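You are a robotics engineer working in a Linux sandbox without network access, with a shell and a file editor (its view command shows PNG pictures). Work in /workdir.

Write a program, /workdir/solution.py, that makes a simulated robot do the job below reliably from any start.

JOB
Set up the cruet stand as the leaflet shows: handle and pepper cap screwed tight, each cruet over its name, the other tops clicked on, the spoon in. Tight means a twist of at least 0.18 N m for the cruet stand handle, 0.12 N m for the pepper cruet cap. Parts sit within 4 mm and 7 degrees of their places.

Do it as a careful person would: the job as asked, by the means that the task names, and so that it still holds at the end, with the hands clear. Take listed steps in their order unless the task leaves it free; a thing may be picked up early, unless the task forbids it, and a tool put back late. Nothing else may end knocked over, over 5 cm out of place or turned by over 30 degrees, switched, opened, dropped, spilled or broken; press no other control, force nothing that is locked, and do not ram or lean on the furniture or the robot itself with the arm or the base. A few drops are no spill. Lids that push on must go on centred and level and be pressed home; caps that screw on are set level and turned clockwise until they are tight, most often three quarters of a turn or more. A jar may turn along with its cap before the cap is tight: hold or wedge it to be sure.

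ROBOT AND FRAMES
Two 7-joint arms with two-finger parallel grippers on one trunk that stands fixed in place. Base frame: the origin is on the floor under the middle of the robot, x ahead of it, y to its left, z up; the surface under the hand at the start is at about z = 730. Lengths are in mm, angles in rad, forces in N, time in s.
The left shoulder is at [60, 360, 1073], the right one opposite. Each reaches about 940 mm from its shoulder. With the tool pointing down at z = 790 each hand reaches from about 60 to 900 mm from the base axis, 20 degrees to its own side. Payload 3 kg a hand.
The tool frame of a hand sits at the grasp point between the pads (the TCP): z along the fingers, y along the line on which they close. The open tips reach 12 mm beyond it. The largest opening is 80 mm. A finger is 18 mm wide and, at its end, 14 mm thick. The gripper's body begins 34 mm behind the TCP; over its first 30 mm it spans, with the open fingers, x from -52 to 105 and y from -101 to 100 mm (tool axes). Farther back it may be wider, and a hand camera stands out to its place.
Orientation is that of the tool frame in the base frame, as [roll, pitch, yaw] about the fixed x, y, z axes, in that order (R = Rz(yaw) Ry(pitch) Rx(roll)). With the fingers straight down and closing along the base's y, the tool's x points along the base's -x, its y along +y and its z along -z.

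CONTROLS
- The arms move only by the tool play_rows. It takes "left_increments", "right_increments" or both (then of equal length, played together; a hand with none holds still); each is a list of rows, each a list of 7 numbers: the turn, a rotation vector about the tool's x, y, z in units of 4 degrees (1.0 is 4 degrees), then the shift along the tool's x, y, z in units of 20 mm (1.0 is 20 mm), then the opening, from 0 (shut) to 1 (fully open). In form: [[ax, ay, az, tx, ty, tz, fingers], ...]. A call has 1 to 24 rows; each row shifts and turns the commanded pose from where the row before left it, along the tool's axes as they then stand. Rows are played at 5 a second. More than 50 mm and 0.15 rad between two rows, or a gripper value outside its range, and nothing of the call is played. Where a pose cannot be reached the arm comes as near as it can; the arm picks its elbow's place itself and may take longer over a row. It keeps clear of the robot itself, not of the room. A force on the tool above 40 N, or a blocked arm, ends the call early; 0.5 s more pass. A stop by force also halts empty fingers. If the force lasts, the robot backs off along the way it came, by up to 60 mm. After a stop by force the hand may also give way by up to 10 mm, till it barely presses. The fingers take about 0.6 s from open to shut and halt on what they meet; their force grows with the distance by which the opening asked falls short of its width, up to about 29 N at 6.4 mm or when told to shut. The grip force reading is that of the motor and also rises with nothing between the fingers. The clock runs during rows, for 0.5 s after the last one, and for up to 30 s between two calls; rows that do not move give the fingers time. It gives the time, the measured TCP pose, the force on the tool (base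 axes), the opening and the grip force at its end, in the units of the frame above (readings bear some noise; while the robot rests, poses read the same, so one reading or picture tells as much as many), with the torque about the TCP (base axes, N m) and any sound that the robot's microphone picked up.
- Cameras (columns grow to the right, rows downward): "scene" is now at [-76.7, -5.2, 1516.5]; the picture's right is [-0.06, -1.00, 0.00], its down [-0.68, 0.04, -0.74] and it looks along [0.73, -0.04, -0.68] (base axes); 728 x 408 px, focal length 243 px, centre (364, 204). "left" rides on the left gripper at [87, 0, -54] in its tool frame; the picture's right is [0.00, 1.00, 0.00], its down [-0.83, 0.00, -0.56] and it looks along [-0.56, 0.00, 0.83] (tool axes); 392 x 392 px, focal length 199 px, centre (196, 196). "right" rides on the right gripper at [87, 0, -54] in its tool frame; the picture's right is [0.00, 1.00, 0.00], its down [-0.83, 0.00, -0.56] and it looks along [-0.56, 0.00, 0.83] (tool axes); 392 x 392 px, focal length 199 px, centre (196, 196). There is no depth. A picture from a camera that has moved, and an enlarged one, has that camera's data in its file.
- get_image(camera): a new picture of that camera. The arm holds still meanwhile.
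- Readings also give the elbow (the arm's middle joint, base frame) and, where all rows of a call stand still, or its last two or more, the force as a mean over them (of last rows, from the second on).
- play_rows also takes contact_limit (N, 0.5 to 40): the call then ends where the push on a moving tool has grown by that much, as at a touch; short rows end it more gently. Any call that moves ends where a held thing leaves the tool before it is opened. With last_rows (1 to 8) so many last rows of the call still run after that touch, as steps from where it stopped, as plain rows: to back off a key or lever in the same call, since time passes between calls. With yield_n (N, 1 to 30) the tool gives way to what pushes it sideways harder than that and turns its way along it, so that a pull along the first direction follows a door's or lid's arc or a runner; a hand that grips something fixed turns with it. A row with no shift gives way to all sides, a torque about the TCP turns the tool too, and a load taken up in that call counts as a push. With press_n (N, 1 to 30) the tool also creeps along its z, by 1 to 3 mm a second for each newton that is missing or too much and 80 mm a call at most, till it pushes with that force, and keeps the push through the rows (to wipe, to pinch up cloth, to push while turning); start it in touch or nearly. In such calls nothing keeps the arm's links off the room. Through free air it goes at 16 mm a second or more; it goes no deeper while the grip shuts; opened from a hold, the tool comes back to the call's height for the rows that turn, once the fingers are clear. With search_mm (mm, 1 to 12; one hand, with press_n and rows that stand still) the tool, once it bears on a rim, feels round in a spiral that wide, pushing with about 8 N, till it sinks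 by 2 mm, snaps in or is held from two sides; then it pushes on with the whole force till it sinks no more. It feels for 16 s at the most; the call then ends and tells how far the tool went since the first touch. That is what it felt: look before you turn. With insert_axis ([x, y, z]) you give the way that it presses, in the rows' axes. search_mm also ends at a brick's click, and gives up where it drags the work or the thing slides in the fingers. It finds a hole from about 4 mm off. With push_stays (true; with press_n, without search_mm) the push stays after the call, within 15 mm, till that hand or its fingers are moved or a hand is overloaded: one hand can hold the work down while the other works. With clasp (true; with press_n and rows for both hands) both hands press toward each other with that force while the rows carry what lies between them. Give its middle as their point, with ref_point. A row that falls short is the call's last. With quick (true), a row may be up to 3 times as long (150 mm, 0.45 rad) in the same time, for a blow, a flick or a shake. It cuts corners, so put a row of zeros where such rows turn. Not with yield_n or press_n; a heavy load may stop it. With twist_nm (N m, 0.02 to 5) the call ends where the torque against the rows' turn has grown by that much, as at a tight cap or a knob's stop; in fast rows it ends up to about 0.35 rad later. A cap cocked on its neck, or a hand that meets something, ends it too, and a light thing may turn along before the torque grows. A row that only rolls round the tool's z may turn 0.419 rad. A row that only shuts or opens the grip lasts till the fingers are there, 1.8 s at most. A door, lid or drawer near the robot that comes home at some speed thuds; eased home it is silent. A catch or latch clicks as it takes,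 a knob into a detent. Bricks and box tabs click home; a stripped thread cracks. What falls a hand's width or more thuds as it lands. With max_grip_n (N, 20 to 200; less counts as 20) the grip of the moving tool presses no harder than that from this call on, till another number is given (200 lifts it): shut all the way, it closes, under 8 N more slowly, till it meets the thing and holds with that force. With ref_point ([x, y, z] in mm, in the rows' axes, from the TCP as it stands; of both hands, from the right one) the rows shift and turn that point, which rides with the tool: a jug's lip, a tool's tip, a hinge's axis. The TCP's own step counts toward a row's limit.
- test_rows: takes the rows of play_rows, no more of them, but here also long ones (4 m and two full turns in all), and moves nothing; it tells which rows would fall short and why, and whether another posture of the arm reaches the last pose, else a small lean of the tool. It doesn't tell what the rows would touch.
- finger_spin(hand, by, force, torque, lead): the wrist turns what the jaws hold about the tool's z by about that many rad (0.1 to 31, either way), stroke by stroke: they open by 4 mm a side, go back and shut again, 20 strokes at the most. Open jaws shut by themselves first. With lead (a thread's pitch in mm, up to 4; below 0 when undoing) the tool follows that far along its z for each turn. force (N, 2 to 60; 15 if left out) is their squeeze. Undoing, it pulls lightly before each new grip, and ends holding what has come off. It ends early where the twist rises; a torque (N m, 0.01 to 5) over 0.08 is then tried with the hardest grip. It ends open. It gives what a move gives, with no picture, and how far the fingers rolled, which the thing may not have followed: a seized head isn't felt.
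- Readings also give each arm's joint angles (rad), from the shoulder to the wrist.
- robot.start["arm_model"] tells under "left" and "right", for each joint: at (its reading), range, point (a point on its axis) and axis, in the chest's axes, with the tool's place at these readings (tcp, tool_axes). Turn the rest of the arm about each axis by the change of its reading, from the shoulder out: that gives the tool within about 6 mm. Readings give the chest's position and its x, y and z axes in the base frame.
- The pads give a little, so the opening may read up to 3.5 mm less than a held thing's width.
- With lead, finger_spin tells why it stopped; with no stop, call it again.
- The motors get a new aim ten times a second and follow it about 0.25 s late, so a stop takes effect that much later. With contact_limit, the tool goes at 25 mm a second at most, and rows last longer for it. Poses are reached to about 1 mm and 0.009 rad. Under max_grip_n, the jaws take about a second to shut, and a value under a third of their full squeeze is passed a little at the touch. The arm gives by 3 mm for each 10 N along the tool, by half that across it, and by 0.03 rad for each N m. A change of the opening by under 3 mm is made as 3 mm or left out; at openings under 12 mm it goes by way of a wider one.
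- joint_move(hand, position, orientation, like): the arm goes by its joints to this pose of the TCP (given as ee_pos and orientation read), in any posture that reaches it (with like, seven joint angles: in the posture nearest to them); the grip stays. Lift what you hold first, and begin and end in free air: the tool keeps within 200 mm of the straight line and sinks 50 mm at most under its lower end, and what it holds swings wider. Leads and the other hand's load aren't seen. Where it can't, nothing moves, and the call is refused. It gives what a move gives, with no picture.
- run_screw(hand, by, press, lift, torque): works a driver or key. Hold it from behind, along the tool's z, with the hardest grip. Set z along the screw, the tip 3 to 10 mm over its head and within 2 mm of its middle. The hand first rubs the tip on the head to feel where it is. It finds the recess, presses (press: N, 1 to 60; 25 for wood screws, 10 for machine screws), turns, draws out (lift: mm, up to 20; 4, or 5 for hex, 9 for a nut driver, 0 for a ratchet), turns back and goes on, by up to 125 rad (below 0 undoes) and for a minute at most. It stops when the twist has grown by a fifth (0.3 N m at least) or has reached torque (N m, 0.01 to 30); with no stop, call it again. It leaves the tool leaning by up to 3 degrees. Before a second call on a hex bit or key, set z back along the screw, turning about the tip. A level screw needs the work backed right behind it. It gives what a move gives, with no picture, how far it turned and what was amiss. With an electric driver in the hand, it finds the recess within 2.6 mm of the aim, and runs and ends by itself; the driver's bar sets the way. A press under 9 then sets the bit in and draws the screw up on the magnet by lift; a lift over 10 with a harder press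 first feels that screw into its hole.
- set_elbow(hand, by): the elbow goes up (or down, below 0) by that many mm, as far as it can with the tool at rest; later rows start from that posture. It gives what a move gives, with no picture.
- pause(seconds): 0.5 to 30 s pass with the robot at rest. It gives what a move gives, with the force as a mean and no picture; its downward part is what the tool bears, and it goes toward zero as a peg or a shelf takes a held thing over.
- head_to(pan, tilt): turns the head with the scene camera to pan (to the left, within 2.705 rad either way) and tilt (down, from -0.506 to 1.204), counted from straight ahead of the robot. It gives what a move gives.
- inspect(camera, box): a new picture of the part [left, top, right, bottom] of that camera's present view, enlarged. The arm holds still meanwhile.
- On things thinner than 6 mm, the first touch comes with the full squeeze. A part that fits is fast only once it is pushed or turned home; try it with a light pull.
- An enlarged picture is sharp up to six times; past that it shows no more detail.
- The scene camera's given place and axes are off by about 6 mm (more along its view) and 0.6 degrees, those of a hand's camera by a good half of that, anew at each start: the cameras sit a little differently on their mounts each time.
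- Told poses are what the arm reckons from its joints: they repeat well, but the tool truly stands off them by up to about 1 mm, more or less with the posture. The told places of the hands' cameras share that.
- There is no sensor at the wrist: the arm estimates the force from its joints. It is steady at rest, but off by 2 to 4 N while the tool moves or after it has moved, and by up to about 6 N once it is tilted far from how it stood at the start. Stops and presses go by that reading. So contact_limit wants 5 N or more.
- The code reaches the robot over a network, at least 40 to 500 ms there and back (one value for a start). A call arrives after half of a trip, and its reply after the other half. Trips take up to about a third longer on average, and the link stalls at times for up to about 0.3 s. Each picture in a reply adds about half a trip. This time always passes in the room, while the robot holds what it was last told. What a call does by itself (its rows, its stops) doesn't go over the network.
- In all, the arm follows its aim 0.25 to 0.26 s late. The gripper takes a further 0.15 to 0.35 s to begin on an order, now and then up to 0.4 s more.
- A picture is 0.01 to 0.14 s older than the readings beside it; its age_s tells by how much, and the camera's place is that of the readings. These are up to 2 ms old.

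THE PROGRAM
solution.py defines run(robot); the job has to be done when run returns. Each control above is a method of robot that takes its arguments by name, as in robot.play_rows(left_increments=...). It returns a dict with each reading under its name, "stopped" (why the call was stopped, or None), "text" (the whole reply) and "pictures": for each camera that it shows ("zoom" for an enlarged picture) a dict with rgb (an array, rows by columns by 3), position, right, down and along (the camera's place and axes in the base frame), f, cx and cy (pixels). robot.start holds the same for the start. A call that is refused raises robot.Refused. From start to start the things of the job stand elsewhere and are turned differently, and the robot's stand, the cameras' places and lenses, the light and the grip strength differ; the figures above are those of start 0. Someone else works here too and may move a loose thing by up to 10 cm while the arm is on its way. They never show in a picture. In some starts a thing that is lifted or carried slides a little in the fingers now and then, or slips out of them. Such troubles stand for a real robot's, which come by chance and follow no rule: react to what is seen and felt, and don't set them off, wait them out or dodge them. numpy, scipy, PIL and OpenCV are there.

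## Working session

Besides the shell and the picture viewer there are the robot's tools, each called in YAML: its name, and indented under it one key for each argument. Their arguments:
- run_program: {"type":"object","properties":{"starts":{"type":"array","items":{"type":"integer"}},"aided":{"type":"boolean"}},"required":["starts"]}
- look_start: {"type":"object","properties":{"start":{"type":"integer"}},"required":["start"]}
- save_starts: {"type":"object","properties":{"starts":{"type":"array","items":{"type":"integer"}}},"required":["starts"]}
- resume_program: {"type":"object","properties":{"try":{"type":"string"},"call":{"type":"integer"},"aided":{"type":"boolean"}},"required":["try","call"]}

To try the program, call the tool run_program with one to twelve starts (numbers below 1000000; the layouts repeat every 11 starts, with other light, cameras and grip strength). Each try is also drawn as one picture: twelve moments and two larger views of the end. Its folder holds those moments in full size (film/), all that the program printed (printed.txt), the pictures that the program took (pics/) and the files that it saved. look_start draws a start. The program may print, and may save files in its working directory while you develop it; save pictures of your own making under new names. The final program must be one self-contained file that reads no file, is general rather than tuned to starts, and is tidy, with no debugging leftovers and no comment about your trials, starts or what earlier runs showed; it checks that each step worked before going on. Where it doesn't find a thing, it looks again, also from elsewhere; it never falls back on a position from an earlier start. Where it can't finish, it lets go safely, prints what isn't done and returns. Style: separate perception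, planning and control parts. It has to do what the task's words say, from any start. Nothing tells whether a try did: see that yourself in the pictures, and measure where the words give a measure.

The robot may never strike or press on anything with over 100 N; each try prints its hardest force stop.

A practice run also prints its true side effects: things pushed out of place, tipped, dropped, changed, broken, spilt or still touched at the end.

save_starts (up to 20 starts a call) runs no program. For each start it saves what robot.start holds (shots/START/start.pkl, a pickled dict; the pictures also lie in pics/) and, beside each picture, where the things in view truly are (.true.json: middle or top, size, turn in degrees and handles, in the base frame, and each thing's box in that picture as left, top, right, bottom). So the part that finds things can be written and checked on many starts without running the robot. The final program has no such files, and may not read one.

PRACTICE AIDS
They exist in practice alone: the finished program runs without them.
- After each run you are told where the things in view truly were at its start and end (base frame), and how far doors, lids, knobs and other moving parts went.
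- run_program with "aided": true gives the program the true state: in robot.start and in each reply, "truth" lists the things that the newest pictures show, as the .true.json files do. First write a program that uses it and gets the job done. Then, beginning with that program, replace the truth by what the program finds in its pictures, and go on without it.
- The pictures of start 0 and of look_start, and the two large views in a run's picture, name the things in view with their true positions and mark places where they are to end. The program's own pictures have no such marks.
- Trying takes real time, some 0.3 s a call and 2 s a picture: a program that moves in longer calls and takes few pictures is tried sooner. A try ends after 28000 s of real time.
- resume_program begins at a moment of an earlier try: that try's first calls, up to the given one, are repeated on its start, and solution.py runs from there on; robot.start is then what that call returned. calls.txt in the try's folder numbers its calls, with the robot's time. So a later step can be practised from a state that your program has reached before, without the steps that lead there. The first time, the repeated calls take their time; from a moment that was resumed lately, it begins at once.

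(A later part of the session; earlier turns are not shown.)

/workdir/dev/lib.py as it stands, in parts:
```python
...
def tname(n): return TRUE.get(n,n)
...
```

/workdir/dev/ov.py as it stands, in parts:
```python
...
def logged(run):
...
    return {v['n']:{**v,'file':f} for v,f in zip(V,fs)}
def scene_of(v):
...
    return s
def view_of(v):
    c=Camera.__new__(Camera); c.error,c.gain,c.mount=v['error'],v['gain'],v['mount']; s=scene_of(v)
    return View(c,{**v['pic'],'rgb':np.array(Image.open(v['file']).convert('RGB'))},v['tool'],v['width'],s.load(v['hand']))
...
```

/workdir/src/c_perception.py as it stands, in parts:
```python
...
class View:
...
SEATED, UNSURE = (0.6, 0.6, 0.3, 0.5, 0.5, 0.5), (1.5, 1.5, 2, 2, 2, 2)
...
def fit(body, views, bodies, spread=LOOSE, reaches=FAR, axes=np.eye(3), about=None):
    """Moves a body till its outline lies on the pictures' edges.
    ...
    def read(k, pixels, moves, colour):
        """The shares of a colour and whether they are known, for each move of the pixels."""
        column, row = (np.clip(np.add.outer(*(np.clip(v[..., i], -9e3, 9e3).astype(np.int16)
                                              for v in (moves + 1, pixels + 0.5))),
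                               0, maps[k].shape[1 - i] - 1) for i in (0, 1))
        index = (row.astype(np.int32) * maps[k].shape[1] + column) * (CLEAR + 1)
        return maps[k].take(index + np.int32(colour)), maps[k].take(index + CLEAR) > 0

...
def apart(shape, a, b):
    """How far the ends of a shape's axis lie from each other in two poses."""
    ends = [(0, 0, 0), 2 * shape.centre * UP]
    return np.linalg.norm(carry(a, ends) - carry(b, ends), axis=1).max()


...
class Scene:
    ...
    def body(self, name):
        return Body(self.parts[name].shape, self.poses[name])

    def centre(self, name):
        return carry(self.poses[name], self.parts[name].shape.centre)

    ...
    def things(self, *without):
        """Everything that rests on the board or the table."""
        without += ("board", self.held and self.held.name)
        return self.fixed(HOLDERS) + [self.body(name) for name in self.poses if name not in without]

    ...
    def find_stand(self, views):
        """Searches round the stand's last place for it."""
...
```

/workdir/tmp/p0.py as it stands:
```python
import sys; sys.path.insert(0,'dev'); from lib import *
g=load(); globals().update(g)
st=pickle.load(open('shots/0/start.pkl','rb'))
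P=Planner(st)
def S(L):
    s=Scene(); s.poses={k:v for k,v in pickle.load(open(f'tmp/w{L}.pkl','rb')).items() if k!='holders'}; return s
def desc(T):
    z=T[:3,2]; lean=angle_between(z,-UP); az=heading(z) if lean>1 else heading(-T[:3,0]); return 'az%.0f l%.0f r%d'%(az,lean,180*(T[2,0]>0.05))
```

```bash
cd /workdir && cat src/e_*.py src/f_*.py
```

```text
# =============================================================================
# Control
# =============================================================================

class Mishap(Exception):
    """A step did not go as planned."""


class Refusal(Mishap):
    """The robot would not carry out a call."""


class Link:
    """The robot's calls, its latest readings and what it has heard."""

    def __init__(self, robot):
        self.robot, self.readings, self.sounds = robot, dict(robot.start), ""

    def __call__(self, name, **arguments):
        try:
            reply = getattr(self.robot, name)(**arguments)
        except self.robot.Refused as refusal:
            raise Refusal(f"{name} was refused: {refusal}") from refusal
        self.readings.update(reply)
        self.sounds += str(reply.get("heard", ""))
        return reply


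class Arm:
    """One arm with its gripper and its camera.  Moves start from the measured pose."""

    def __init__(self, link, hand):
        self.link, self.hand, self.opening = link, hand, 80.0
        self.camera = Camera(link.readings["pictures"][hand], self.tool)

    def reading(self, name):
        return np.array(self.link.readings[f"{self.hand}_{name}"])

    @property
    def tool(self):
        return pose_of(Rotation.from_euler("xyz", self.reading("orientation")).as_matrix(),
                       self.reading("ee_pos"))

    @property
    def joints(self):
        return self.reading("joint angles")

    @property
    def width(self):
        return float(self.reading("gripper_width"))

    @property
    def empty(self):
        return self.width < 1.5

    def rows(self, poses):
        rows = []
        for a, b in zip([self.tool, *poses], poses):
            move, spin = step_between(a, b)
            rows.append([*(np.degrees(spin) / 4).tolist(), *(move @ a[:3, :3] / 20).tolist(),
                         self.opening / 80])
        return rows

    def play(self, rows, **options):
        """Plays rows till one of the calls is stopped, and gives the last reply."""
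        for i in range(0, len(rows), 24):
            reply = self.link("play_rows", **{f"{self.hand}_increments": rows[i:i + 24]}, **options)
            if reply["stopped"]:
                break
        return reply

    def stay(self, count, **options):
        return self.play(self.rows([self.tool] * count), **options)

    def can_follow(self, way):
        rows = self.rows(subdivide([self.tool, *way], 400, 90))
        reply = self.link("test_rows", **{f"{self.hand}_increments": rows})
        return f"{self.hand} hand would fall short" not in reply

    def try_way(self, way, step=25, angle=7, **options):
        """Goes along a chain of poses by steps of that size, as far as it gets."""
        return self.play(self.rows(subdivide([self.tool, *way], step, angle)), **options)

    def follow(self, way, step=25, angle=7, **options):
        reply = self.try_way(way, step, angle, **options)
        move, spin = step_between(self.tool, way[-1])
        if np.linalg.norm(move) > 10 or np.linalg.norm(spin) > 0.1:
            raise Mishap(f"the {self.hand} hand fell short: {reply['stopped'] or 'out of reach'}")

    def feel(self, pose):
        """Creeps toward a pose till the tool bears on something."""
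        self.try_way([pose], 2, contact_limit=6)

    def swing(self, pose, joints=None):
        """Goes to a pose by the joints, and tells whether the robot found a way."""
        angles = Rotation.from_matrix(pose[:3, :3]).as_euler("xyz")
        posture = {} if joints is None else {"like": joints.tolist()}
        try:
            reply = self.link("joint_move", hand=self.hand, position=pose[:3, 3].tolist(),
                              orientation=angles.tolist(), **posture)
        except Refusal:
            return False
        if reply["stopped"]:
            raise Mishap(f"the {self.hand} arm was stopped: {reply['stopped']}")
        self.rest()
        return True

    def rest(self, seconds=0.5):
        self.link("pause", seconds=seconds)

    def open_to(self, opening):
        if opening != self.opening:
            self.opening = float(min(opening, 80))
            self.stay(3)

    def shut_on(self, width):
        self.open_to(0)
        self.rest()
        self.check_width(width)

    def check_width(self, width):
        if not -4.5 < self.width - width < 2.5:
            raise Mishap(f"the {self.hand} grip is {self.width:.0f} mm wide instead of {width:.0f}")

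    def downward(self):
        return (-self.tool[2, :3]).tolist()

    def press(self, force, count=8, **options):
        """Pushes straight down; the next move has to be a retreat."""
        return self.stay(count, press_n=force, insert_axis=self.downward(), **options)

    def search(self):
        """Feels round for a hole under the held thing, and pushes it in."""
        self.press(9, search_mm=4)
        self.press(1)

    def click(self):
        """Presses a top home, harder and harder, and tells whether it was heard to snap."""
        for force in (14, 24, 30, 30):
            if "snap" not in self.link.sounds:
                self.press(force)
        self.press(1)
        return "snap" in self.link.sounds

    def twist(self, angle, step, **options):
        """Turns a downward tool clockwise round its own axis."""
        count = int(abs(angle) / step + 0.99) or 1
        return self.play([[0, 0, angle / count / 4, 0, 0, 0, self.opening / 80]] * count, **options)

    def stroke(self, width, angle):
        """Grips, turns under a light push and opens again; tells whether the twist rose."""
        opening = self.opening
        self.shut_on(width)
        self.press(10, 4)
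        reply = self.twist(angle, 7.5, press_n=10, twist_nm=0.3)
        self.open_to(opening)
        self.follow([raised(self.tool, 8)])
        return "torque" in (reply["stopped"] or "")

    def torque(self):
        self.rest(1)
        return self.reading("moment")[2]

    def spin(self, torque):
        """Screws on what the open fingers surround, and tells whether the twist rose."""
        reply = self.link("finger_spin", hand=self.hand, by=9.0, force=25, torque=torque, lead=4.0)
        self.opening = self.width
        return "twist" in (reply["stopped"] or "")

    def twist_home(self, width, torque, push=0):
        """Turns a seated thread on by small steps toward a torque, and gives the torque reached.

        That is what the reading falls by as the fingers open, which is free of the joints' friction.
        """
        opening, pushing = self.opening, dict(press_n=push, push_stays=True) if push else {}
        self.shut_on(width)
        self.twist(1, 0.25, **pushing)
        slack = self.torque()
        for _ in range(7):
            self.twist(2, 1, **pushing)
            held = self.torque()
            if held - slack > torque:
                break
        if push:
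            self.press(1)
        self.open_to(opening)
        return held - self.torque()

    def look(self, point, radius, load=None):
        """An enlarged picture of what lies within a radius of a point."""
        self.rest()
        local = carry(inverse(self.tool @ self.camera.mount @ self.camera.error), point)
        scale, size = self.camera.f / max(local[2], 20), self.camera.size
        half = np.clip(1.1 * scale * radius, size / 12, size / 2)
        middle = np.clip(size / 2 + scale * local[:2], half, size - half)
        reply = self.link("inspect", camera=self.hand, box=np.r_[middle - half, middle + half].tolist())
        return View(self.camera, reply["pictures"]["zoom"], self.tool, self.width, load)


# =============================================================================
# Handling: looking for things, taking them and putting them in place
# =============================================================================

SEARCH_ORDER = ("frame", "mustard lid", "oil stopper", "vinegar stopper", "oil cruet",
                "vinegar cruet", "handle", "spoon", "mustard cruet", "pepper cap", "pepper cruet")
FIRST_LIFT = 30.0


class Handler:
    """Joins perception, planning and control into checked actions; a failed check is a Mishap."""

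    def __init__(self, robot):
        link = Link(robot)
        self.arms = {hand: Arm(link, hand) for hand in HANDS}
        self.planner, self.scene = Planner(robot.start), Scene()
        self.parked = set()

    # ---- getting about

    def arm(self, hand):
        """The arm of a hand, once the other one is out of its way."""
        self.park(*(other for other in HANDS if other != hand))
        self.parked.discard(hand)
        return self.arms[hand]

    def park(self, *hands):
        for hand in [hand for hand in hands if hand not in self.parked]:
            self.swing(self.arms[hand], placed(pointing(0, 20, 180), (500, HANDS[hand] * 450, 1150)))
            self.parked.add(hand)

    def ways(self, arm, start, end):
        return self.planner.crossings(arm.hand, start, end, arm.width, self.scene.obstacles(),
                                      self.scene.load(arm.hand))

    def swing(self, arm, pose, then=None):
        """Rises and goes by the joints to a high pose, in a posture that suits the next one."""
        kinematics, high = self.planner.arms[arm.hand], staging(arm.hand, arm.tool)
        above = raised(arm.tool, high[2, 3] - arm.tool[2, 3])
        arm.try_way(next(self.ways(arm, arm.tool, high), [above, high]))
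        if arm.tool[2, 3] < high[2, 3] - 60:
            arm.swing(high, kinematics.best(high, arm.joints)[0][0])
        near = arm.joints if then is None else kinematics.best(then)[0][0]
        joints = kinematics.best(pose, near)[0][0]
        if not arm.swing(pose, joints):
            plain = placed(pointing(0, 0), (520, HANDS[arm.hand] * 200, pose[2, 3] + 30))
            arm.swing(plain, kinematics.best(plain, (joints + arm.joints) / 2)[0][0])
            if not (arm.swing(pose, joints) or arm.swing(pose)):
                self.planner.shunned.append((arm.hand, pose if then is None else then))
                raise Mishap(f"the {arm.hand} arm found no way by its joints")

    def travel(self, arm, goal, *then):
        """Takes a hand over everything to a pose, in a posture that can go on to further poses."""
        kinematics, high = self.planner.arms[arm.hand], staging(arm.hand, goal)
        lowest = min((goal, *then), key=lambda pose: pose[2, 3])
        onward = [*then, goal, *next(self.ways(arm, goal, high), [])]
        for afresh in (False, True):
            if afresh:
                self.swing(arm, high, lowest)
            elif not kinematics.keeps_posture(arm.joints, arm.tool, goal):
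                continue
            way = next((way for way in islice(self.ways(arm, arm.tool, goal), 2)
                        if arm.can_follow(way + onward * (not afresh) + list(then) * afresh)), None)
            if way:
                arm.follow(way)
                if afresh or kinematics.room(arm.joints) > 0.12:
                    return
        self.planner.shunned.append((arm.hand, lowest))
        raise Mishap(f"the {arm.hand} arm found no way")

    # ---- looking

    def look(self, arm, point, radius):
        return arm.look(point, radius, self.scene.load(arm.hand))

    def get_bearings(self, attempt):
        """Finds base, board and leaflet from high up, and calibrates both cameras on the base."""
        scene, views = self.scene, []
        for hand, side in HANDS.items():
            arm, place = self.arms[hand], (640 - 50 * attempt, side * (300 - 30 * attempt), 1150)
            self.swing(arm, placed(pointing(0, 20, 180), place))
            views.append(self.look(arm, np.array([place[0], 0, TABLE_HEIGHT]), 1000))
            arm.follow([placed(pointing(0, 55, 180), place)])
            views.append(self.look(arm, np.array([place[0], 0, TABLE_HEIGHT]), 1000))
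        self.parked.clear()
        scene.poses.clear()
        base = find_large("base", views[::2], [], ((450, -350), (1000, 350)),
                          TABLE_HEIGHT + BOARD_THICKNESS)
        if base.support < 0.4:
            raise Mishap("the base was not found")
        for view in views[::2]:
            balance(view.camera, view, fit(Body(BASE, base.pose), [view], [], LEVEL).pose)
        for name, centre, reach in (("board", 0 * X, 160), ("leaflet", 240 * X, 160)):
            found = find_large(name, views, [], square(base.pose[:3, 3] + centre, reach), TABLE_HEIGHT)
            if found.support < LEAST_SUPPORT:
                raise Mishap(f"the {name} was not found")
            scene.poses[name] = found.pose @ turn(UP, 180 * (found.pose[0, 0] < 0))
        scene.poses["base"] = base.pose
        floor = np.mean([self.calibrate(hand) for hand in HANDS])
        for name, level in (("base", 0), ("board", BOARD_THICKNESS), ("leaflet", BOARD_THICKNESS)):
            scene.poses[name][2, 3] = floor - level
            if level:
                scene.poses[name] = fit(scene.body(name), views, [], LEVEL, (10,) + FAR).pose

    def calibrate(self, hand):
        """Calibrates a hand's camera, and gives the height of the board's top."""
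        scene, arm = self.scene, self.arm(hand)
        for _ in range(3):
            middle, views = scene.poses["base"][:3, 3] + PLATE * UP, []
            poses = calibration_poses(arm.camera, HANDS[hand], middle)
            for pose in compress(poses, self.planner.workable(hand, poses, 80, scene.obstacles())):
                self.travel(arm, pose)
                views.append(self.look(arm, middle, 85))
            if len(views) > 4:
                base = fit(scene.body("base"), views[:1], [], LEVEL, (12,) + FAR).pose
                balance(arm.camera, views[0], base)
                base, agreed = calibrate(arm.camera, views, base)
                if agreed:
                    scene.poses["base"] = base
                    return base[2, 3]
            arm.camera.error, arm.camera.gain = np.eye(4), np.ones(3, np.float32)
            self.find_stand(hand)
        raise Mishap(f"the {hand} camera could not be calibrated")

    def survey(self, names, margin=0):
        """Pictures the whole board and its surroundings, and searches there for parts."""
        scene, views = self.scene, []
        middle = scene.poses["board"][:3, 3] + BOARD_THICKNESS * UP
        for hand, side in HANDS.items():
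            arm, attitude = self.arm(hand), pointing(0, 25, 180)
            for x, y in ((-20 - margin, 330), (-70 + margin / 2, 70)):
                eye = middle + (x, side * y, 470)
                self.travel(arm, placed(attitude, eye - (attitude @ arm.camera.mount)[:3, 3]))
                views += [self.look(arm, middle + (x, side * y, 0), 160 + margin)
                          for x, y in product((-110, 150), (110, 380))]
        scene.refit_board(views)
        if not scene.track("base", views):
            scene.find_stand(views)
        region = middle[:2] - (230, 480) - margin, middle[:2] + (260, 480) + margin
        for name in names:
            scene.poses.pop(name, None)
        for name in names:
            scene.find(name, views, region)

    def overview(self, point, radius, hand=None):
        """Two pictures of a place from above."""
        scene = self.scene
        hands = sorted(HANDS, key=lambda one: 120 * (one in self.parked) - HANDS[one] * point[1])
        for hand in [scene.held.hand] if scene.held else [hand] if hand else hands:
            arm = self.arms[hand]
            for poses in overview_poses(arm.camera, point):
                if self.planner.workable(hand, poses, 80, scene.obstacles()).all():
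                    views = []
                    for pose in sorted(poses, key=lambda one: np.linalg.norm(one - arm.tool)):
                        self.travel(self.arm(hand), pose)
                        views.append(self.look(arm, point, radius))
                    return views
        raise Mishap("no hand can look there")

    def find_stand(self, hand=None):
        views = self.overview(self.scene.centre("base"), 200, hand)
        if not self.scene.find_stand(views):
            raise Mishap("the stand was not found")
        self.scene.notice_strays(views)

    def study(self, name):
        """Finds a loose part anew, and its neighbours if they have moved; gives the pictures."""
        scene = self.scene
        for margin in (0, 0, 40, 80):
            if name not in scene.poses:
                self.survey([name], margin)
            if name in scene.poses:
                centre = scene.centre(name)
                views = self.overview(centre, 150)
                if not scene.find(name, views, square(centre, 140), leaning=True):
                    del scene.poses[name]
                elif np.linalg.norm(scene.centre(name) - centre) < 40:
                    for other in scene.loose():
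                        if other != name and not scene.still_there(other, views):
                            scene.find(other, views, square(scene.centre(other), 130))
                    return views
        raise Mishap(f"the {name} was not found")

    # ---- taking and leaving

    def reach_for(self, move, views):
        """Brings the open fingers round a part, with two more looks at it on the way."""
        scene, arm, name = self.scene, self.arm(move.hand), move.name
        part, planned, ready = scene.parts[name], scene.poses[name], drawn_back(move.source, RUN_UP)
        arm.open_to(move.width + 2 * PLAY)
        self.travel(arm, raised(ready, 85), ready, move.source, raised(move.source, 90))
        for pose in (raised(ready, 85), ready):
            arm.follow([pose])
            views = views + [self.look(arm, scene.centre(name), part.shape.radius + 20)]
            if not scene.refit(name, views):
                raise Mishap(f"the {name} is no longer where it was")
        tool = carried_along(part, move.source, planned, scene.poses[name])
        if hand_gaps(tool[None], arm.opening, scene.obstacles(name))[0] < 1:
            raise Mishap(f"the {name} lies otherwise than it seemed")
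        arm.follow([drawn_back(tool, RUN_UP - 10), drawn_back(tool, 8)], 5, contact_limit=8)
        arm.follow([tool], 4, contact_limit=8)
        return tool

    def lift(self, arm, name, width, tool):
        """Shuts the fingers on a part and lifts it a little; sets it back if it slips."""
        scene = self.scene
        arm.shut_on(width)
        scene.hold(name, arm.hand, width, inverse(tool) @ scene.poses[name])
        try:
            arm.follow([raised(tool, FIRST_LIFT)], 8)
            self.check_load(arm)
        except Mishap:
            if not arm.empty:
                arm.feel(tool)
            arm.open_to(max(width, arm.width) + 2 * PLAY)
            scene.drop(tool)
            raise

    def pick_up(self, move, views):
        self.lift(self.arms[move.hand], move.name, move.width, self.reach_for(move, views))

    def check_load(self, arm):
        """Makes sure that the part is still in the hand, and finds how it sits there."""
        held = self.scene.held
        arm.check_width(held.width)
        shape = self.scene.parts[held.name].shape
        self.scene.refit_held(self.look(arm, carry(arm.tool @ held.grip, shape.centre), shape.radius + 25))

    def let_go(self, arm):
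        """Opens the fingers and draws the hand back along them."""
        held, tool = self.scene.held, arm.tool
        self.scene.poses[held.name], self.scene.held = tool @ held.grip, None
        arm.open_to(held.width + 2 * PLAY)
        arm.follow([drawn_back(tool, RUN_UP)], 10)

    def put_down(self, move):
        if not move:
            raise Mishap(f"no spot was found for the {self.scene.held.name}")
        arm, tool = self.arms[move.hand], move.target
        self.travel(arm, raised(tool, 40), tool, drawn_back(tool, RUN_UP))
        self.check_load(arm)
        tool = carried_along(self.scene.parts[move.name], tool, tool @ self.scene.held.grip,
                             move.station.pose)
        arm.try_way([raised(tool, 12)], 5, contact_limit=8)
        arm.feel(raised(tool, -DROPS[1] - 5))
        if arm.tool[2, 3] > tool[2, 3] + 3:
            arm.feel(raised(tool, -DROPS[1] - 5))
        self.let_go(arm)

    def aim(self, arm, views, tool):
        """Looks at the stand and the held part, and gives the tool's pose for the part's seat."""
        scene, name = self.scene, self.scene.held.name
        host = scene.parts[name].host
        arm.check_width(scene.held.width)
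        views.append(self.look(arm, scene.seat(name)[:3, 3], 75 if host in scene.on_stand else 55))
        scene.refit_held(views[-1])
        if not scene.track_host(host, views):
            raise Mishap(f"the {host} is no longer where it was")
        return carried_along(scene.parts[name], tool, tool @ scene.held.grip, scene.seat(name))

    def insert(self, move):
        """Lowers the held part into its seat, by feel if it meets a rim; tells whether it went in."""
        arm, tool, lift, views = self.arms[move.hand], move.target, move.station.lift, []
        entry, hover, above = (shift(offset) for offset in lift[1:4])
        self.travel(arm, above @ tool, hover @ tool, entry @ tool, tool, drawn_back(tool, RUN_UP))
        for offset in (hover, entry):
            tool = self.aim(arm, views, tool)
            arm.follow([offset @ tool], 10)
        tool = self.aim(arm, views, tool)
        arm.follow([entry @ tool], 3)
        arm.link.sounds = ""
        arm.feel(raised(tool, -8))
        highest = tool[2, 3] + max(self.scene.parts[move.name].depth / 3, 7.5)
        if arm.tool[2, 3] > highest:
            arm.search()
        print(move.name, "short", round(arm.tool[2, 3] - tool[2, 3], 1))
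        went_in = arm.click() if move.name in TOPS else arm.tool[2, 3] < highest
        if not went_in:
            arm.try_way([placed(arm.tool, arm.tool[:3, 3] * (1, 1, 0) + (entry @ tool)[2, 3] * UP)], 5)
        return went_in

    def check_seat(self, arm, name):
        """Looks at a part that has just been left on its seat, and again from above if in doubt."""
        scene, host = self.scene, self.scene.parts[name].host
        views = [self.look(arm, scene.centre(name), 70)]
        arm.follow([raised(arm.tool, 85)])
        views.append(self.look(arm, scene.centre(name), 70))
        if not (scene.track_host(host, views) and scene.is_seated(name, views, 3)):
            views = self.overview(scene.centre(name), 120)
            if not (scene.track_host(host, views) and scene.is_seated(name, views, 6)):
                raise Mishap(f"the {name} does not sit in its place")

    def bring(self, name, stations):
        """Takes a part, by way of other spots if need be, and gives the move to one of the stations."""
        for _ in range(8):
            views = self.study(name)
            wanted = stations()
            move = wanted and self.planner.next_move(name, self.scene, wanted)
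            if not move:
                raise Mishap(f"no way was found to handle the {name}")
            self.pick_up(move, views)
            move = self.planner.transfer(move.name, self.scene, [move.station]) or move
            if any(move.station is station for station in wanted):
                return move
            self.put_down(move)
        raise Mishap(f"the {name} did not get there")

    def recover(self):
        """After a mishap: frees the hands, finds the stand again and lays down what is held."""
        scene = self.scene
        if "board" not in scene.poses or "base" not in scene.poses:
            return
        for hand in [hand for hand in HANDS if hand not in self.parked]:
            arm = self.arms[hand]
            arm.rest()
            if scene.load(hand) and arm.empty:
                scene.drop(arm.tool)
            if scene.load(hand):
                scene.held = scene.held._replace(width=arm.width + 1)
            else:
                arm.open_to(max(arm.opening, arm.width + 2 * PLAY * (not arm.opening)))
            arm.try_way(self.planner.escape(hand, arm.tool, arm.width, scene.obstacles(),
                                            scene.load(hand), scene.centre("base")), 5, contact_limit=10)
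        self.find_stand()
        self.lay_aside()

    def lay_aside(self):
        scene = self.scene
        if scene.held:
            self.check_load(self.arms[scene.held.hand])
            self.put_down(self.planner.clearing(scene.held.name, scene, scene.centre("base")))

    def retire(self):
        """Sets down whatever is still held, and takes both hands out of the way."""
        with suppress(Mishap):
            self.lay_aside()
        for hand, arm in self.arms.items():
            with suppress(Mishap):
                if self.scene.load(hand):
                    arm.feel(placed(arm.tool, arm.tool[:3, 3] * (1, 1, 0) + TABLE_HEIGHT * UP))
                    self.let_go(arm)
            with suppress(Mishap):
                self.park(hand)
```

```bash
cd /workdir && cat src/g_*.py dev/tail.py dev/build.py dev/ov.py dev/lg.sh
```

```text
# =============================================================================
# The job
# =============================================================================

HANDLE_TWIST, CAP_TWIST = 0.18, 0.12    # N m asked for
SURE, SPARE = 0.05, 0.10                # N m on top: what has to be read, and what is aimed at
BOW_GRIP, BOW_WIDTH = 109.0, 7.6        # height of the fingers on the handle, and its thickness
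HANDLE_TURN = 1095.0                    # about how far its thread runs
CAP_WIDTH, CRUET_WIDTH = 34.0, 38.0
ATTEMPTS = 3


class Job:
    """The steps in their order; one that fails its check is tried again."""

    def __init__(self, robot):
        self.handler = Handler(robot)
        self.scene, self.planner = self.handler.scene, self.handler.planner
        self.done, self.failures = set(), Counter()

    def steps(self):
        def mounting(*names):
            return {f"mount the {name}": partial(self.mount, name) for name in names}

        return {"find the things": self.look_round, "make room": self.make_room,
                **mounting("frame", "handle"), "tighten the handle": self.tighten_handle,
                "set the cap on": self.set_cap_on, "tighten the cap": self.tighten_cap,
                **mounting(*CRUETS, *TOPS, "spoon"), "check the stand": self.review}

    def look_round(self):
        self.handler.get_bearings(self.failures["find the things"] % 3)
        self.handler.survey(SEARCH_ORDER)

    def make_room(self):
        """Brings forward what the stand would hem in later."""
        handler, scene = self.handler, self.scene
        for name in list(self.planner.hemmed_in(scene)):
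            views = handler.study(name)
            move = self.planner.clearing(name, scene, scene.centre("base"))
            if move:
                handler.pick_up(move, views)
                handler.put_down(move)

    def seat_of(self, name):
        scene, part = self.scene, self.scene.parts[name]
        return [seat_station(part, scene.poses[part.host], scene.centre("base"))]

    def set_on(self, name):
        """Takes a part to its seat, gets it in, lets go and checks that it stays."""
        handler = self.handler
        move = handler.bring(name, partial(self.seat_of, name))
        if not any(handler.insert(move) for _ in range(3)):
            raise Mishap(f"the {name} would not go on")
        handler.let_go(handler.arms[move.hand])
        handler.check_seat(handler.arms[move.hand], name)

    def mount(self, name):
        self.set_on(name)
        self.scene.on_stand.append(name)

    def over_bow(self):
        """The right hand's pose on the handle's bow, with room in the wrist for a stroke."""
        azimuth = wrap(heading(self.scene.poses["handle"][:3, 0]) - 115, 180) + 115
        return azimuth, placed(pointing(azimuth, 0), self.scene.seat("handle")[:3, 3] + BOW_GRIP * UP)

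    def tighten_handle(self):
        """Turns the bow from above, stroke by stroke, and by small steps once it may be seated."""
        handler, scene, arm = self.handler, self.scene, self.handler.arm("right")
        arm.open_to(62)
        azimuth, tool = self.over_bow()
        handler.travel(arm, raised(tool, 40), *(tool @ turn(UP, np.linspace(0, azimuth + 50, 4))))
        if not scene.track("base", [handler.look(arm, scene.centre("base"), 90)]):
            raise Mishap("the stand is no longer where it was")
        ahead, rose, torque = HANDLE_TURN, False, 0
        while torque < HANDLE_TWIST + SURE:
            if ahead < -HANDLE_TURN:
                raise Mishap("the handle did not get tight")
            azimuth, tool = self.over_bow()
            arm.twist(wrap(heading(-arm.tool[:3, 0]) - 70) + 70 - azimuth, 20)
            arm.follow([tool], 8, contact_limit=8)
            if rose or -60 < ahead < 3:
                torque = arm.twist_home(BOW_WIDTH, HANDLE_TWIST + SPARE, 15)
                print("handle", torque, ahead)
                rose = torque > 0.08
            else:
                rose = arm.stroke(BOW_WIDTH, min(180, azimuth + 50, ahead if ahead > 0 else 180))
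            ahead -= max(wrap(azimuth - heading(-arm.tool[:3, 0]) - 90) + 90, 20 * rose)
            scene.poses["handle"] = placed(turn(UP, heading(arm.tool[:3, 0])), scene.seat("handle")[:3, 3])
        scene.poses["handle"] = raised(scene.poses["handle"], -3)
        arm.follow([raised(arm.tool, 40)], 15)

    def stand_free(self):
        """Gets the pepper cruet to stand where a hand can work on it from above; gives pictures."""
        handler, scene, name = self.handler, self.scene, "pepper cruet"
        for _ in range(3):
            views = handler.study(name)
            if self.planner.open_above(scene.poses[name], scene):
                return views
            handler.put_down(handler.bring(name, partial(self.planner.capping_spots, scene)))
        raise Mishap("the pepper cruet does not stand free")

    def set_cap_on(self):
        self.stand_free()
        self.set_on("pepper cap")
        self.scene.parts["pepper cruet"] = LOOSELY_CAPPED
        del self.scene.poses["pepper cap"]

    def lift_by_cap(self):
        """Gives the cap its first turn with the right hand, and holds the cruet up by it."""
        handler, scene, name = self.handler, self.scene, "pepper cruet"
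        arm, views = handler.arms["right"], self.stand_free()
        tool = handler.reach_for(Move(name, "right", CAP_WIDTH, from_above(scene.poses[name])), views)
        arm.stroke(CAP_WIDTH, CAP_STROKE)
        tool = placed(arm.tool, tool[:3, 3] - UP)
        arm.follow([tool], 4)
        handler.lift(arm, name, CAP_WIDTH, tool)
        meeting = self.planner.meeting(scene.held.grip, scene.obstacles())
        if meeting is None:
            raise Mishap("the hands have no room to meet")
        handler.travel(arm, meeting)
        handler.check_load(arm)

    def screw_cap(self):
        """Screws the cap home while the left hand holds the cruet; the right one takes it back."""
        arm, scene = self.handler.arms["right"], self.scene
        try:
            for _ in range(4):
                arm.open_to(CAP_WIDTH + 2 * PLAY)
                arm.spin(CAP_TWIST + SPARE)
                scene.parts["pepper cruet"] = CAPPED
                torque = arm.twist_home(CAP_WIDTH, CAP_TWIST + SPARE)
                print("cap", torque)
                if torque > CAP_TWIST + SURE:
                    return self.done.add("tighten the cap")
            raise Mishap("the cap did not get tight")
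        finally:
            arm.open_to(0)
            arm.rest()
            scene.hold("pepper cruet", "right", CAP_WIDTH, inverse(arm.tool) @ scene.poses["pepper cruet"])

    def tighten_cap(self):
        """Tightens the cap between both hands, since the light cruet would turn along with it."""
        handler, scene, name = self.handler, self.scene, "pepper cruet"
        left, right = handler.arms["left"], handler.arms["right"]
        self.lift_by_cap()
        grip = side_grip(scene.poses[name])
        away = raised(drawn_back(grip, 200), 50)
        left.open_to(70)
        handler.swing(left, away, grip)
        handler.parked.discard("left")
        try:
            left.follow([drawn_back(grip, 70)])
            left.follow([grip], 5, contact_limit=8)
            left.open_to(0)
            left.rest()
            if left.empty and not right.empty:
                scene.uncap()
                self.done.remove("set the cap on")
            left.check_width(CRUET_WIDTH)
            self.screw_cap()
        finally:
            left.open_to(70)
            left.try_way([drawn_back(left.tool, 70), away])
            handler.park("left")
        handler.check_load(right)
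        handler.put_down(self.planner.transfer(name, scene, self.seat_of(name), at_once=False)
                         or self.planner.clearing(name, scene, scene.centre("base")))

    def review(self):
        self.handler.find_stand()
        if len(self.scene.on_stand) <= len(ORDER):
            raise Mishap("a part has left its place")

    def open_goals(self):
        """The steps that are not done yet, or have come undone."""
        for name in set(ORDER) - set(self.scene.on_stand):
            self.done -= {f"mount the {name}", f"tighten the {name}"}
        return [goal for goal in self.steps() if goal not in self.done]

    def run(self):
        troubled = False
        while goals := self.open_goals():
            if self.failures[goals[0]] >= ATTEMPTS or self.failures.total() >= 4 * ATTEMPTS:
                print("Not done:", "; ".join(goals))
                break
            try:
                if troubled:
                    self.handler.recover()
                else:
                    self.steps()[goals[0]]()
                    self.done.add(goals[0])
                troubled = False
            except Mishap as mishap:
                print(f"While trying to {goals[0]}: {mishap}.")
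                troubled = True
                self.failures[goals[0]] += 1
        self.handler.retire()


def run(robot):
    Job(robot).run()


# ---- development only
import pickle, time, base64, traceback, zlib
RESUME = None
_L = open("log.txt", "a"); _S = {"n": 0, "truth": {}, "views": [], "t0": time.time()}
TRUE={'base':'cruet stand base','frame':'cruet ring frame','handle':'cruet stand handle','pepper cap':'pepper cruet cap','mustard lid':'mustard cruet lid','spoon':'mustard spoon','board':'green baize board','leaflet':'cruet stand leaflet'}
np.set_printoptions(suppress=True, linewidth=200, precision=1)
def note(*a): print(*a, file=_L, flush=True)
def desc(T):
    z=T[:3,2]; lean=angle_between(z,-UP); az=heading(z) if lean>3 else heading(-T[:3,0]); return '%s az%.0f l%.0f r%d'%(T[:3,3],az,lean,180*(T[2,0]>0.06))
_STD=("stopped","text","clock","pictures","truth","chest position","chest axes","head pan, tilt","arm_model")
_call = Link.__call__
def _logged(self, name, **k):
    _S["n"] += 1
    try: r = _call(self, name, **k)
    except Refusal as e: note("   ", _S["n"], "REFUSED", e, k if name == "joint_move" else ""); raise
    for t in r.get("truth", []): _S["truth"][t["name"]] = (t, _S["n"])
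    extra = {a: b for a, b in r.items() if a not in _STD and not a.startswith(("left_", "right_")) and "joints allow" not in a and "stops so far" not in a and "stopped in" not in a}
    h = k.get("hand") or k.get("camera") or next((a[:-11] for a in k if a.endswith("_increments")), None)
    if name in ("play_rows", "joint_move", "finger_spin"):
        R = self.readings; T = pose_of(Rotation.from_euler("xyz", R[h + "_orientation"]).as_matrix(), R[h + "_ee_pos"])
        o = {a: b for a, b in k.items() if a in ("press_n", "contact_limit", "twist_nm", "search_mm")}
        note("   ", _S["n"], name[:5], h[0], len(k.get(h + "_increments", [])), o or "", desc(T), "F", np.array(R[h + "_ft_force"]), "Mz", R[h + "_moment"][2], "w", R[h + "_gripper_width"], "q", np.array(R[h + "_joint angles"])[3:], (r["stopped"] or "").replace("the force on the tool changed by as much as was asked", "touch").replace("stopped in ", "").split("; the commanded")[0][:200], extra or "")
    elif extra and name != "inspect" and (name != "test_rows" or any("short" in a for a in extra)): note("   ", _S["n"], name, str(extra)[:260])
    return r
Link.__call__ = _logged
_look = Arm.look
def _looked(self, point, radius, load=None):
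    v = _look(self, point, radius, load); v.n = _S["n"]; sc = _S["job"].scene
    pic = {a: b for a, b in self.link.readings["pictures"]["zoom"].items() if a != "rgb"}
    _S["views"].append(dict(n=v.n, hand=self.hand, pic=pic, tool=v.tool, width=self.width, error=self.camera.error, gain=self.camera.gain, mount=self.camera.mount, poses=dict(sc.poses), held=sc.held and tuple(sc.held), on=list(sc.on_stand), capped=(sc.parts["pepper cruet"] is CAPPED) + 2 * (sc.parts["pepper cruet"] is LOOSELY_CAPPED), truth={a: b[0] for a, b in _S["truth"].items() if b[1] == v.n}))
    pickle.dump(_S["views"], open("views.pkl", "wb")); note("    look", v.n, "pic", len(_S["views"]))
    return v
Arm.look = _looked
def err(sc, name):
    t = _S["truth"].get(TRUE.get(name, name))
    if name not in sc.poses: return "-"
    P = sc.poses[name]; c = carry(P, PARTS[name].shape.centre); tilt = angle_between(P[:3, 2], UP)
    if not t: return "%s t%.0f" % (c, tilt)
    return "err %s t%.0f/%.0f y%.0f/%.0f@%d" % (c - t[0]["centre"], tilt, t[0]["tilt"], heading(P[:3, 0]), t[0]["yaw"], _S["n"] - t[1])
_fit = fit
def fit(*a, **k):
    _S["fit2"] = _S.get("fit"); _S["fit"] = _fit(*a, **k); return _S["fit"]
def _wrap(cls, m, after=None):
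    f = getattr(cls, m)
    def g(self, *a, **k):
        if not after: note(m, *[x if isinstance(x, str) else "%s %s %s -> %s" % (x.name, x.hand, desc(x.source), x.target is not None and desc(x.target)) for x in a if isinstance(x, (str, Move))], "[%.0fs]" % (time.time() - _S["t0"]))
        r = f(self, *a, **k)
        if after and (t := after(self, r, *a)): note("  ", m, t)
        return r
    setattr(cls, m, g)
_wrap(Scene, "notice_strays", lambda s, r, *a: str(s.on_stand))
for m in ("study", "check_seat", "reach_for", "recover", "put_down", "insert", "let_go", "survey", "calibrate", "find_stand"): _wrap(Handler, m)
_wrap(Scene, "find", lambda s, r, n, *a: "%s %s s%.2f %s" % (n, r, s.supports.get(n, 0), err(s, n)))
_wrap(Scene, "refit", lambda s, r, n, *a: "%s %s s%.2f %s" % (n, r, _S["fit"].support, err(s, n)))
_wrap(Scene, "is_seated", lambda s, r, n, *a: "%s %s s%.2f seen %.0f off %s %.1f %s" % (n, r, _S["fit"].support, _S["fit"].seen, _S["fit"].pose[:3, 3] - s.seat(n)[:3, 3], apart(s.parts[n].shape, _S["fit"].pose, s.seat(n)), err(s, n)))
_wrap(Scene, "track", lambda s, r, n, v, *a: "%s %s %d views s%.2f/%.2f seen %.0f/%.0f %s" % (n, r, len(v), _S["fit2"].support, _S["fit"].support, _S["fit2"].seen, _S["fit"].seen, err(s, n)))
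_wrap(Scene, "track_host", lambda s, r, n, *a: "%s %s" % (r, err(s, n)) if n in s.on_stand[1:] else "")
_wrap(Scene, "find_stand", lambda s, r, *a: "%s %s" % (r, err(s, "base")))
_wrap(Scene, "refit_held", lambda s, r, *a: "%s%s s%.2f seen %.0f %s in tool %s lean %.1f" % (s.held.name, " SLID" * (s.held.taken is s.held.grip), r.support, r.seen, err(s, s.held.name), s.held.grip[:3, 3], np.degrees(np.arctan2(s.held.grip[0, 2], -s.held.grip[2, 2]))))
_steps = Job.steps
def _marked(self):
    def mark(goal, step):
        def go(*a):
            h = self.handler; sc = self.scene
            state = dict(n=_S["n"], start=_S["start"], job={a: b for a, b in vars(self).items() if a not in ("handler", "scene", "planner")}, parked=h.parked,
                         scene={a: b for a, b in vars(sc).items() if a not in ("parts", "held")}, held=sc.held and tuple(sc.held), capped=(sc.parts["pepper cruet"] is CAPPED) + 2 * (sc.parts["pepper cruet"] is LOOSELY_CAPPED),
                         arms={a: (b.opening, vars(b.camera)) for a, b in h.arms.items()})
            pickle.dump(state, open("state%d.pkl" % _S["n"], "wb")); note("=====", goal, a, "call", _S["n"], "[%.0fs]" % (time.time() - _S["t0"]))
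            try: return step(*a)
            except Mishap as e: note("!!!!! MISHAP", e); raise
        return goal, go
    return dict(mark(*s) for s in _steps(self).items())
Job.steps = _marked
OFFSET = None
if OFFSET:
    _aim = Handler.aim
    Handler.aim = lambda self, arm, views, tool: shift(OFFSET) @ _aim(self, arm, views, tool)
def run(robot):
    if RESUME:
        st = pickle.loads(zlib.decompress(base64.b64decode(RESUME))); robot.start.update(st["start"]); _S["n"] = st["n"]
    _S["start"] = {"arm_model": robot.start["arm_model"], "chest position": robot.start["chest position"], "pictures": {h: {**robot.start["pictures"][h], "rgb": [0] * 392} for h in HANDS}}
    job = _S["job"] = Job(robot)
    if RESUME:
        vars(job).update(st["job"]); job.done = set(job.done) if isinstance(job.done, set) else set(list(_steps(job))[:len(job.done)]); vars(job.scene).update(st["scene"]); job.scene.held = st["held"] and Held(*st["held"]); job.handler.parked = st["parked"]
        if st["capped"]: job.scene.parts["pepper cruet"] = [0, CAPPED, LOOSELY_CAPPED][st["capped"]]
        for a, (o, c) in st["arms"].items(): job.handler.arms[a].opening = o; vars(job.handler.arms[a].camera).update(c)
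    try: job.run()
    except SystemExit: pass
    note("END [%.0fs]" % (time.time() - _S["t0"]))
import sys,glob,base64,zlib
src=''.join(open(f).read() for f in sorted(glob.glob('/workdir/src/[a-y]_*.py')))
if sys.argv[1:2]!=['final']:
    tail=open('/workdir/dev/tail.py').read()
    if sys.argv[1:]:
        f=glob.glob(f'/workdir/runs/{sys.argv[1]}*/state{sys.argv[2]}.pkl')[0]
        tail=tail.replace('RESUME = None','RESUME = %r'%base64.b64encode(zlib.compress(open(f,'rb').read())).decode())
    src+=tail
compile(src,'solution.py','exec'); open('/workdir/solution.py','w').write(src)
# ov.py RUN n[,n..] [radius name] : overlays of logged looks with the poses known at the next look
import sys; sys.path.insert(0,'dev'); from lib import *
g=load(); globals().update(g)
from PIL import Image
def logged(run):
    d=glob.glob(f'/workdir/runs/{run}*')[0]; V=pickle.load(open(d+'/views.pkl','rb')); fs=sorted(glob.glob(d+'/pics/*zoom.png'),key=lambda f:int(os.path.basename(f).split('_')[0]))[-len(V):]
    return {v['n']:{**v,'file':f} for v,f in zip(V,fs)}
def scene_of(v):
    s=Scene(); s.poses=dict(v['poses']); s.held=v['held'] and (Held(*v['held']) if len(v['held'])==5 else Held(*v['held'][:2],v['held'][3],v['held'][2],v['held'][2])); s.on_stand=list(v['on'])
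    if v['capped']: s.parts['pepper cruet']=[0,CAPPED,LOOSELY_CAPPED][v['capped']]
    return s
def view_of(v):
    c=Camera.__new__(Camera); c.error,c.gain,c.mount=v['error'],v['gain'],v['mount']; s=scene_of(v)
    return View(c,{**v['pic'],'rgb':np.array(Image.open(v['file']).convert('RGB'))},v['tool'],v['width'],s.load(v['hand']))
if __name__=='sol' and sys.argv[0].endswith('ov.py'):
    Lg=logged(sys.argv[1]); ims=[]; ks=sorted(Lg)
    for n in map(int,sys.argv[2].split(',')):
        v=Lg[n]; w=view_of(v); s=scene_of(v); nx=scene_of(Lg[ks[min(ks.index(n)+1,len(ks)-1)]])
        if (nx.held and nx.held.name)==(s.held and s.held.name) and nx.parts==s.parts: s=nx
        B=[s.body(k) for k in s.poses if k not in ('board','leaflet',s.held and s.held.name)]
        if s.held: B.append(Body(s.parts[s.held.name].shape,w.tool@s.held.grip)); w.riders=w.riders[:3]
        ims.append(label(overlay(g,w,B,size=int(os.environ.get('S',392)),others=B),str(n)))
    sheet(ims,int(os.environ.get('C',min(len(ims),3))))
#!/bin/bash
# lg.sh run [from-pattern] : condensed log
f=$(ls -d /workdir/runs/$1*)/log.txt
sed -n "/${2:-.}/,\$p" $f | grep -vE '^    look' | grep -vE '^    [0-9]+ play_ [lr] [0-9]+  \[.*\]  *$' | cut -c1-${3:-200}
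```

```bash
cd /workdir && ls runs | tail -8 && grep -nE "=====|MISHAP|find_stand|notice_strays|recover" runs/033*/log.txt | cut -c1-200 && grep -E "=====|END" runs/032*/log.txt | cut -c1-100; cat dev/lib.py | head -50; cat tmp/p1.py
```

```text
026_start0
027_start0
028_start0
029_start0
030_start0
031_start0
032_start0
033_start0
1:===== mount the mustard cruet () call 820 [88s]
71:===== mount the oil stopper () call 886 [232s]
125:!!!!! MISHAP the left grip is 18 mm wide instead of 23
126:recover [342s]
128:find_stand [347s]
137:   find_stand True err [ 0.6 -0.6 -1. ] t0/0 y-3/-94@0
138:   notice_strays ['base', 'frame', 'handle', 'oil cruet', 'vinegar cruet', 'pepper cruet', 'mustard cruet']
150:===== mount the oil stopper () call 964 [418s]
168:!!!!! MISHAP the oil stopper lies otherwise than it seemed
169:recover [436s]
172:find_stand [439s]
179:   find_stand True err [ 0.3 -0.3 -1.1] t0/0 y-4/-94@0
180:   notice_strays ['base', 'frame', 'handle', 'oil cruet', 'vinegar cruet', 'pepper cruet', 'mustard cruet']
181:===== mount the oil stopper () call 998 [468s]
279:!!!!! MISHAP the oil stopper would not go on
===== mount the vinegar cruet () call 716 [315s]
===== mount the pepper cruet () call 767 [392s]
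===== mount the mustard cruet () call 820 [486s]
===== mount the oil stopper () call 870 [567s]
===== mount the vinegar stopper () call 923 [655s]
===== mount the mustard lid () call 979 [746s]
===== mount the spoon () call 1032 [834s]
===== check the stand () call 1081 [910s]
END [915s]
import pickle,glob,sys,time,os
def load(*names):
    g={'__name__':'sol'}
    src=''.join(open(f).read() for f in sorted(glob.glob('/workdir/src/[a-y]_*.py')) if not names or os.path.basename(f)[0] in names)
    open('/workdir/tmp/joined.py','w').write(src)
    exec(compile(src,'/workdir/tmp/joined.py','exec'),g); return g
import numpy as np, cv2
np.set_printoptions(suppress=True,linewidth=200,precision=2)
TRUE={'base':'cruet stand base','frame':'cruet ring frame','handle':'cruet stand handle','pepper cap':'pepper cruet cap','mustard lid':'mustard cruet lid','spoon':'mustard spoon','board':'green baize board','leaflet':'cruet stand leaflet'}
def tname(n): return TRUE.get(n,n)
def overlay(g,view,bodies,about=None,rad=None,size=392,others=()):
    im=np.clip(view.rgb*view.camera.gain,0,255).astype(np.uint8)[...,::-1]
    if about is None: c=view.size/2; h=view.size[0]/2
    else:
        c,sc=view.project(about); h=rad*sc
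    k=size/(2*h); M=np.array([[k,0,-(c[0]-h-0.5)*k-0.5],[0,k,-(c[1]-h-0.5)*k-0.5]])
    im=cv2.warpAffine(im,M,(size,size),flags=cv2.INTER_CUBIC)
    for b in bodies:
        L=view.visible_outline(b,[o for o in others if o is not b])
        uv=(view.project(g['carry'](b.pose,L.point))[0]-(c-h))*k
        for (u,v),col in zip(uv,L.inside):
            if 0<=u<size and 0<=v<size: im[max(int(v-.5),0):int(v+1.5),max(int(u-.5),0):int(u+1.5)]=(255,255,0) if col==8 else (255,0,255)
    return im
def sheet(ims,cols,path='/workdir/tmp/a.png'):
    ims=list(ims)
    while len(ims)%cols: ims.append(ims[0]*0)
    cv2.imwrite(path,np.vstack([np.hstack(ims[i:i+cols]) for i in range(0,len(ims),cols)]))
def label(im,t):
    im=np.ascontiguousarray(im); cv2.putText(im,t,(3,12),0,0.42,(0,0,0),3); cv2.putText(im,t,(3,12),0,0.42,(0,255,255),1); return im
PAL=np.array([(0,255,255),(0,0,255),(90,90,90),(255,255,255),(255,0,0),(0,0,0),(30,90,150),(0,90,0),(0,0,0)],float)
def classes(g,view):
    return (g['colour_shares'](view.rgb*view.camera.gain)@PAL).clip(0,255).astype(np.uint8)
def views_of(g,s):
    d=pickle.load(open(f'/workdir/data/{s}.pkl','rb')); cams={}; V=[]
    for v in d['views']:
        cam=cams.setdefault(v['hand'],g['Camera'](v['pic'],v['tool']))
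        w=g['View'](cam,v['pic'],v['tool'],v['opening']); w.tag=v['tag']; w.hand=v['hand']; V.append(w)
    return d['truth'],cams,V
def true_pose(g,T,n,guess=None):
    t=T[tname(n)]; sh=g['PARTS'][n].shape
    if t['tilt']<3: R=g['turn'](g['UP'],t['yaw'])
    else: R=g['placed'](guess,(0,0,0))
    P=g['placed'](R,np.array(t['centre'],float)-g['carry'](R,sh.centre))
    if t['tilt']<3: P[2,3]=741.7
    return P
exec(open('tmp/p0.py').read())
def show(m,s,spot,t):
    G=inverse(s.poses[m.name])@m.source; ob=s.obstacles(m.name)
    print('  ',m.name,m.hand[0],'h%.0f'%G[2,3],desc(m.source),'->',desc(m.target),'SPOT %s t%.0f'%(m.station.pose[:2,3].round(),angle_between(m.station.pose[:3,2],UP)) if spot else '',hand_gaps(np.array([m.source,m.target]),m.width+10,ob).round(),'%.0fs'%(time.time()-t),flush=True)
    s.poses[m.name]=lowered(s.parts[m.name].shape,m.station.pose,s.poses['board'][2,3]+12) if spot else m.station.pose
for L in map(int,sys.argv[1:]):
    s=S(L); print('layout',L)
    for n in list(P.hemmed_in(s)):
        t=time.time(); m=P.clearing(n,s,s.centre('base'))
        if m: show(m,s,1,t)
        else: print('   hemmed',n,'stays')
    print('   --')
    for n in ORDER:
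        if n=='oil cruet':
            c='pepper cruet'
            for k in range(4):
                if P.open_above(s.poses[c],s): break
                t=time.time(); w=P.capping_spots(s); m=w and P.next_move(c,s,w)
                if not m: print('  capping NO PLAN',len(w)); break
                show(m,s,1,t)
            for k in range(4):
                t=time.time(); stn=seat_station(s.parts['pepper cap'],s.poses[c],s.centre('base')); m=P.next_move('pepper cap',s,[stn])
                if m is None: print('   cap NO PLAN'); break
                show(m,s,m.station is not stn,t)
                if m.station is stn: break
            s.parts[c]=CAPPED; del s.poses['pepper cap']; s.held=Held(c,'right',inverse(from_above(s.poses[c]))@s.poses[c],34)
            up=P.meeting(s.held.grip,s.obstacles()); print('   meet',up is not None and up[:3,3]); t=time.time()
            s.poses[c]=up@s.held.grip; m=P.transfer(c,s,[seat_station(s.parts[c],s.poses['base'],s.centre('base'))]); s.held=None
            if m: m=m._replace(source=up); show(m,s,1,t)
            else: print('   put down NO PLAN')
        part=s.parts[n]
        for k in range(4):
            t=time.time(); stn=seat_station(part,s.poses[part.host],s.poses['base'][:3,3]); m=P.next_move(n,s,[stn])
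            if m is None: print('  ',n,'NO PLAN %.0fs'%(time.time()-t)); s.poses[n]=stn.pose; break
            show(m,s,m.station is not stn,t)
            if m.station is stn: break
        s.on_stand.append(n)
        if n=='handle': s.poses[n]=s.poses['base']@shift(0,0,66)@turn(UP,90)
```

```bash
cd /workdir && export OMP_NUM_THREADS=1 OPENBLAS_NUM_THREADS=1 && cat > tmp/t17.py <<'EOF'
# support of seated parts in overview looks
import sys; A=sys.argv[1:]; sys.argv=['x']; exec(open('dev/ov.py').read())
for run in A:
    Lg=logged(run); ks=sorted(Lg)
    log=open(glob.glob(f'runs/{run}*')[0]+'/log.txt').read().split('\n')
    marks=[i for i,l in enumerate(log) if l.startswith(('find_stand',))]
    for i in marks:
        ns=[int(l.split()[1]) for l in log[i:i+30] if l.startswith('    look')][:2]
        s=scene_of(Lg[ns[0]]); V=[view_of(Lg[n]) for n in ns]; s.find_stand(V)
        print(run,ns)
        for name in s.on_stand[1:]:
            f=fit(s.body(name),V,s.things(name),UNSURE); t=Lg[ns[1]]['truth'].get(tname(name))
            print('   ',name,'s%.2f seen %.0f r %.0f apart %.1f'%(f.support,f.seen,s.parts[name].shape.radius,apart(s.parts[name].shape,f.pose,s.poses[name])), t and (s.centre(name)-t['centre']).round())
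EOF
python tmp/t17.py 033 032
```

```text
033 [950, 954]
    frame s0.34 seen 2125 r 64 apart 3.0 [-0.  0. -2.]
    handle s0.42 seen 560 r 58 apart 2.0 [ 1. -1. -5.]
    oil cruet s0.33 seen 491 r 46 apart 2.6 [ 201. -276.   46.]
    vinegar cruet s0.42 seen 616 r 46 apart 1.9 [ 0.  1. -2.]
    pepper cruet s0.26 seen 647 r 46 apart 2.9 [ 135. -124.   20.]
    mustard cruet s0.56 seen 494 r 37 apart 1.4 [ 1. -1. -1.]
033 [994, 998]
    frame s0.35 seen 2351 r 64 apart 4.4 [-1.  1. -2.]
    handle s0.41 seen 555 r 58 apart 2.1 [ 0. -0. -5.]
    oil cruet s0.32 seen 515 r 46 apart 1.9 [ 206. -277.   46.]
    vinegar cruet s0.43 seen 606 r 46 apart 2.5 [-0.  1. -2.]
    pepper cruet s0.25 seen 669 r 46 apart 3.0 [ 134. -124.   20.]
    mustard cruet s0.57 seen 495 r 37 apart 1.5 [ 1. -0. -1.]
```

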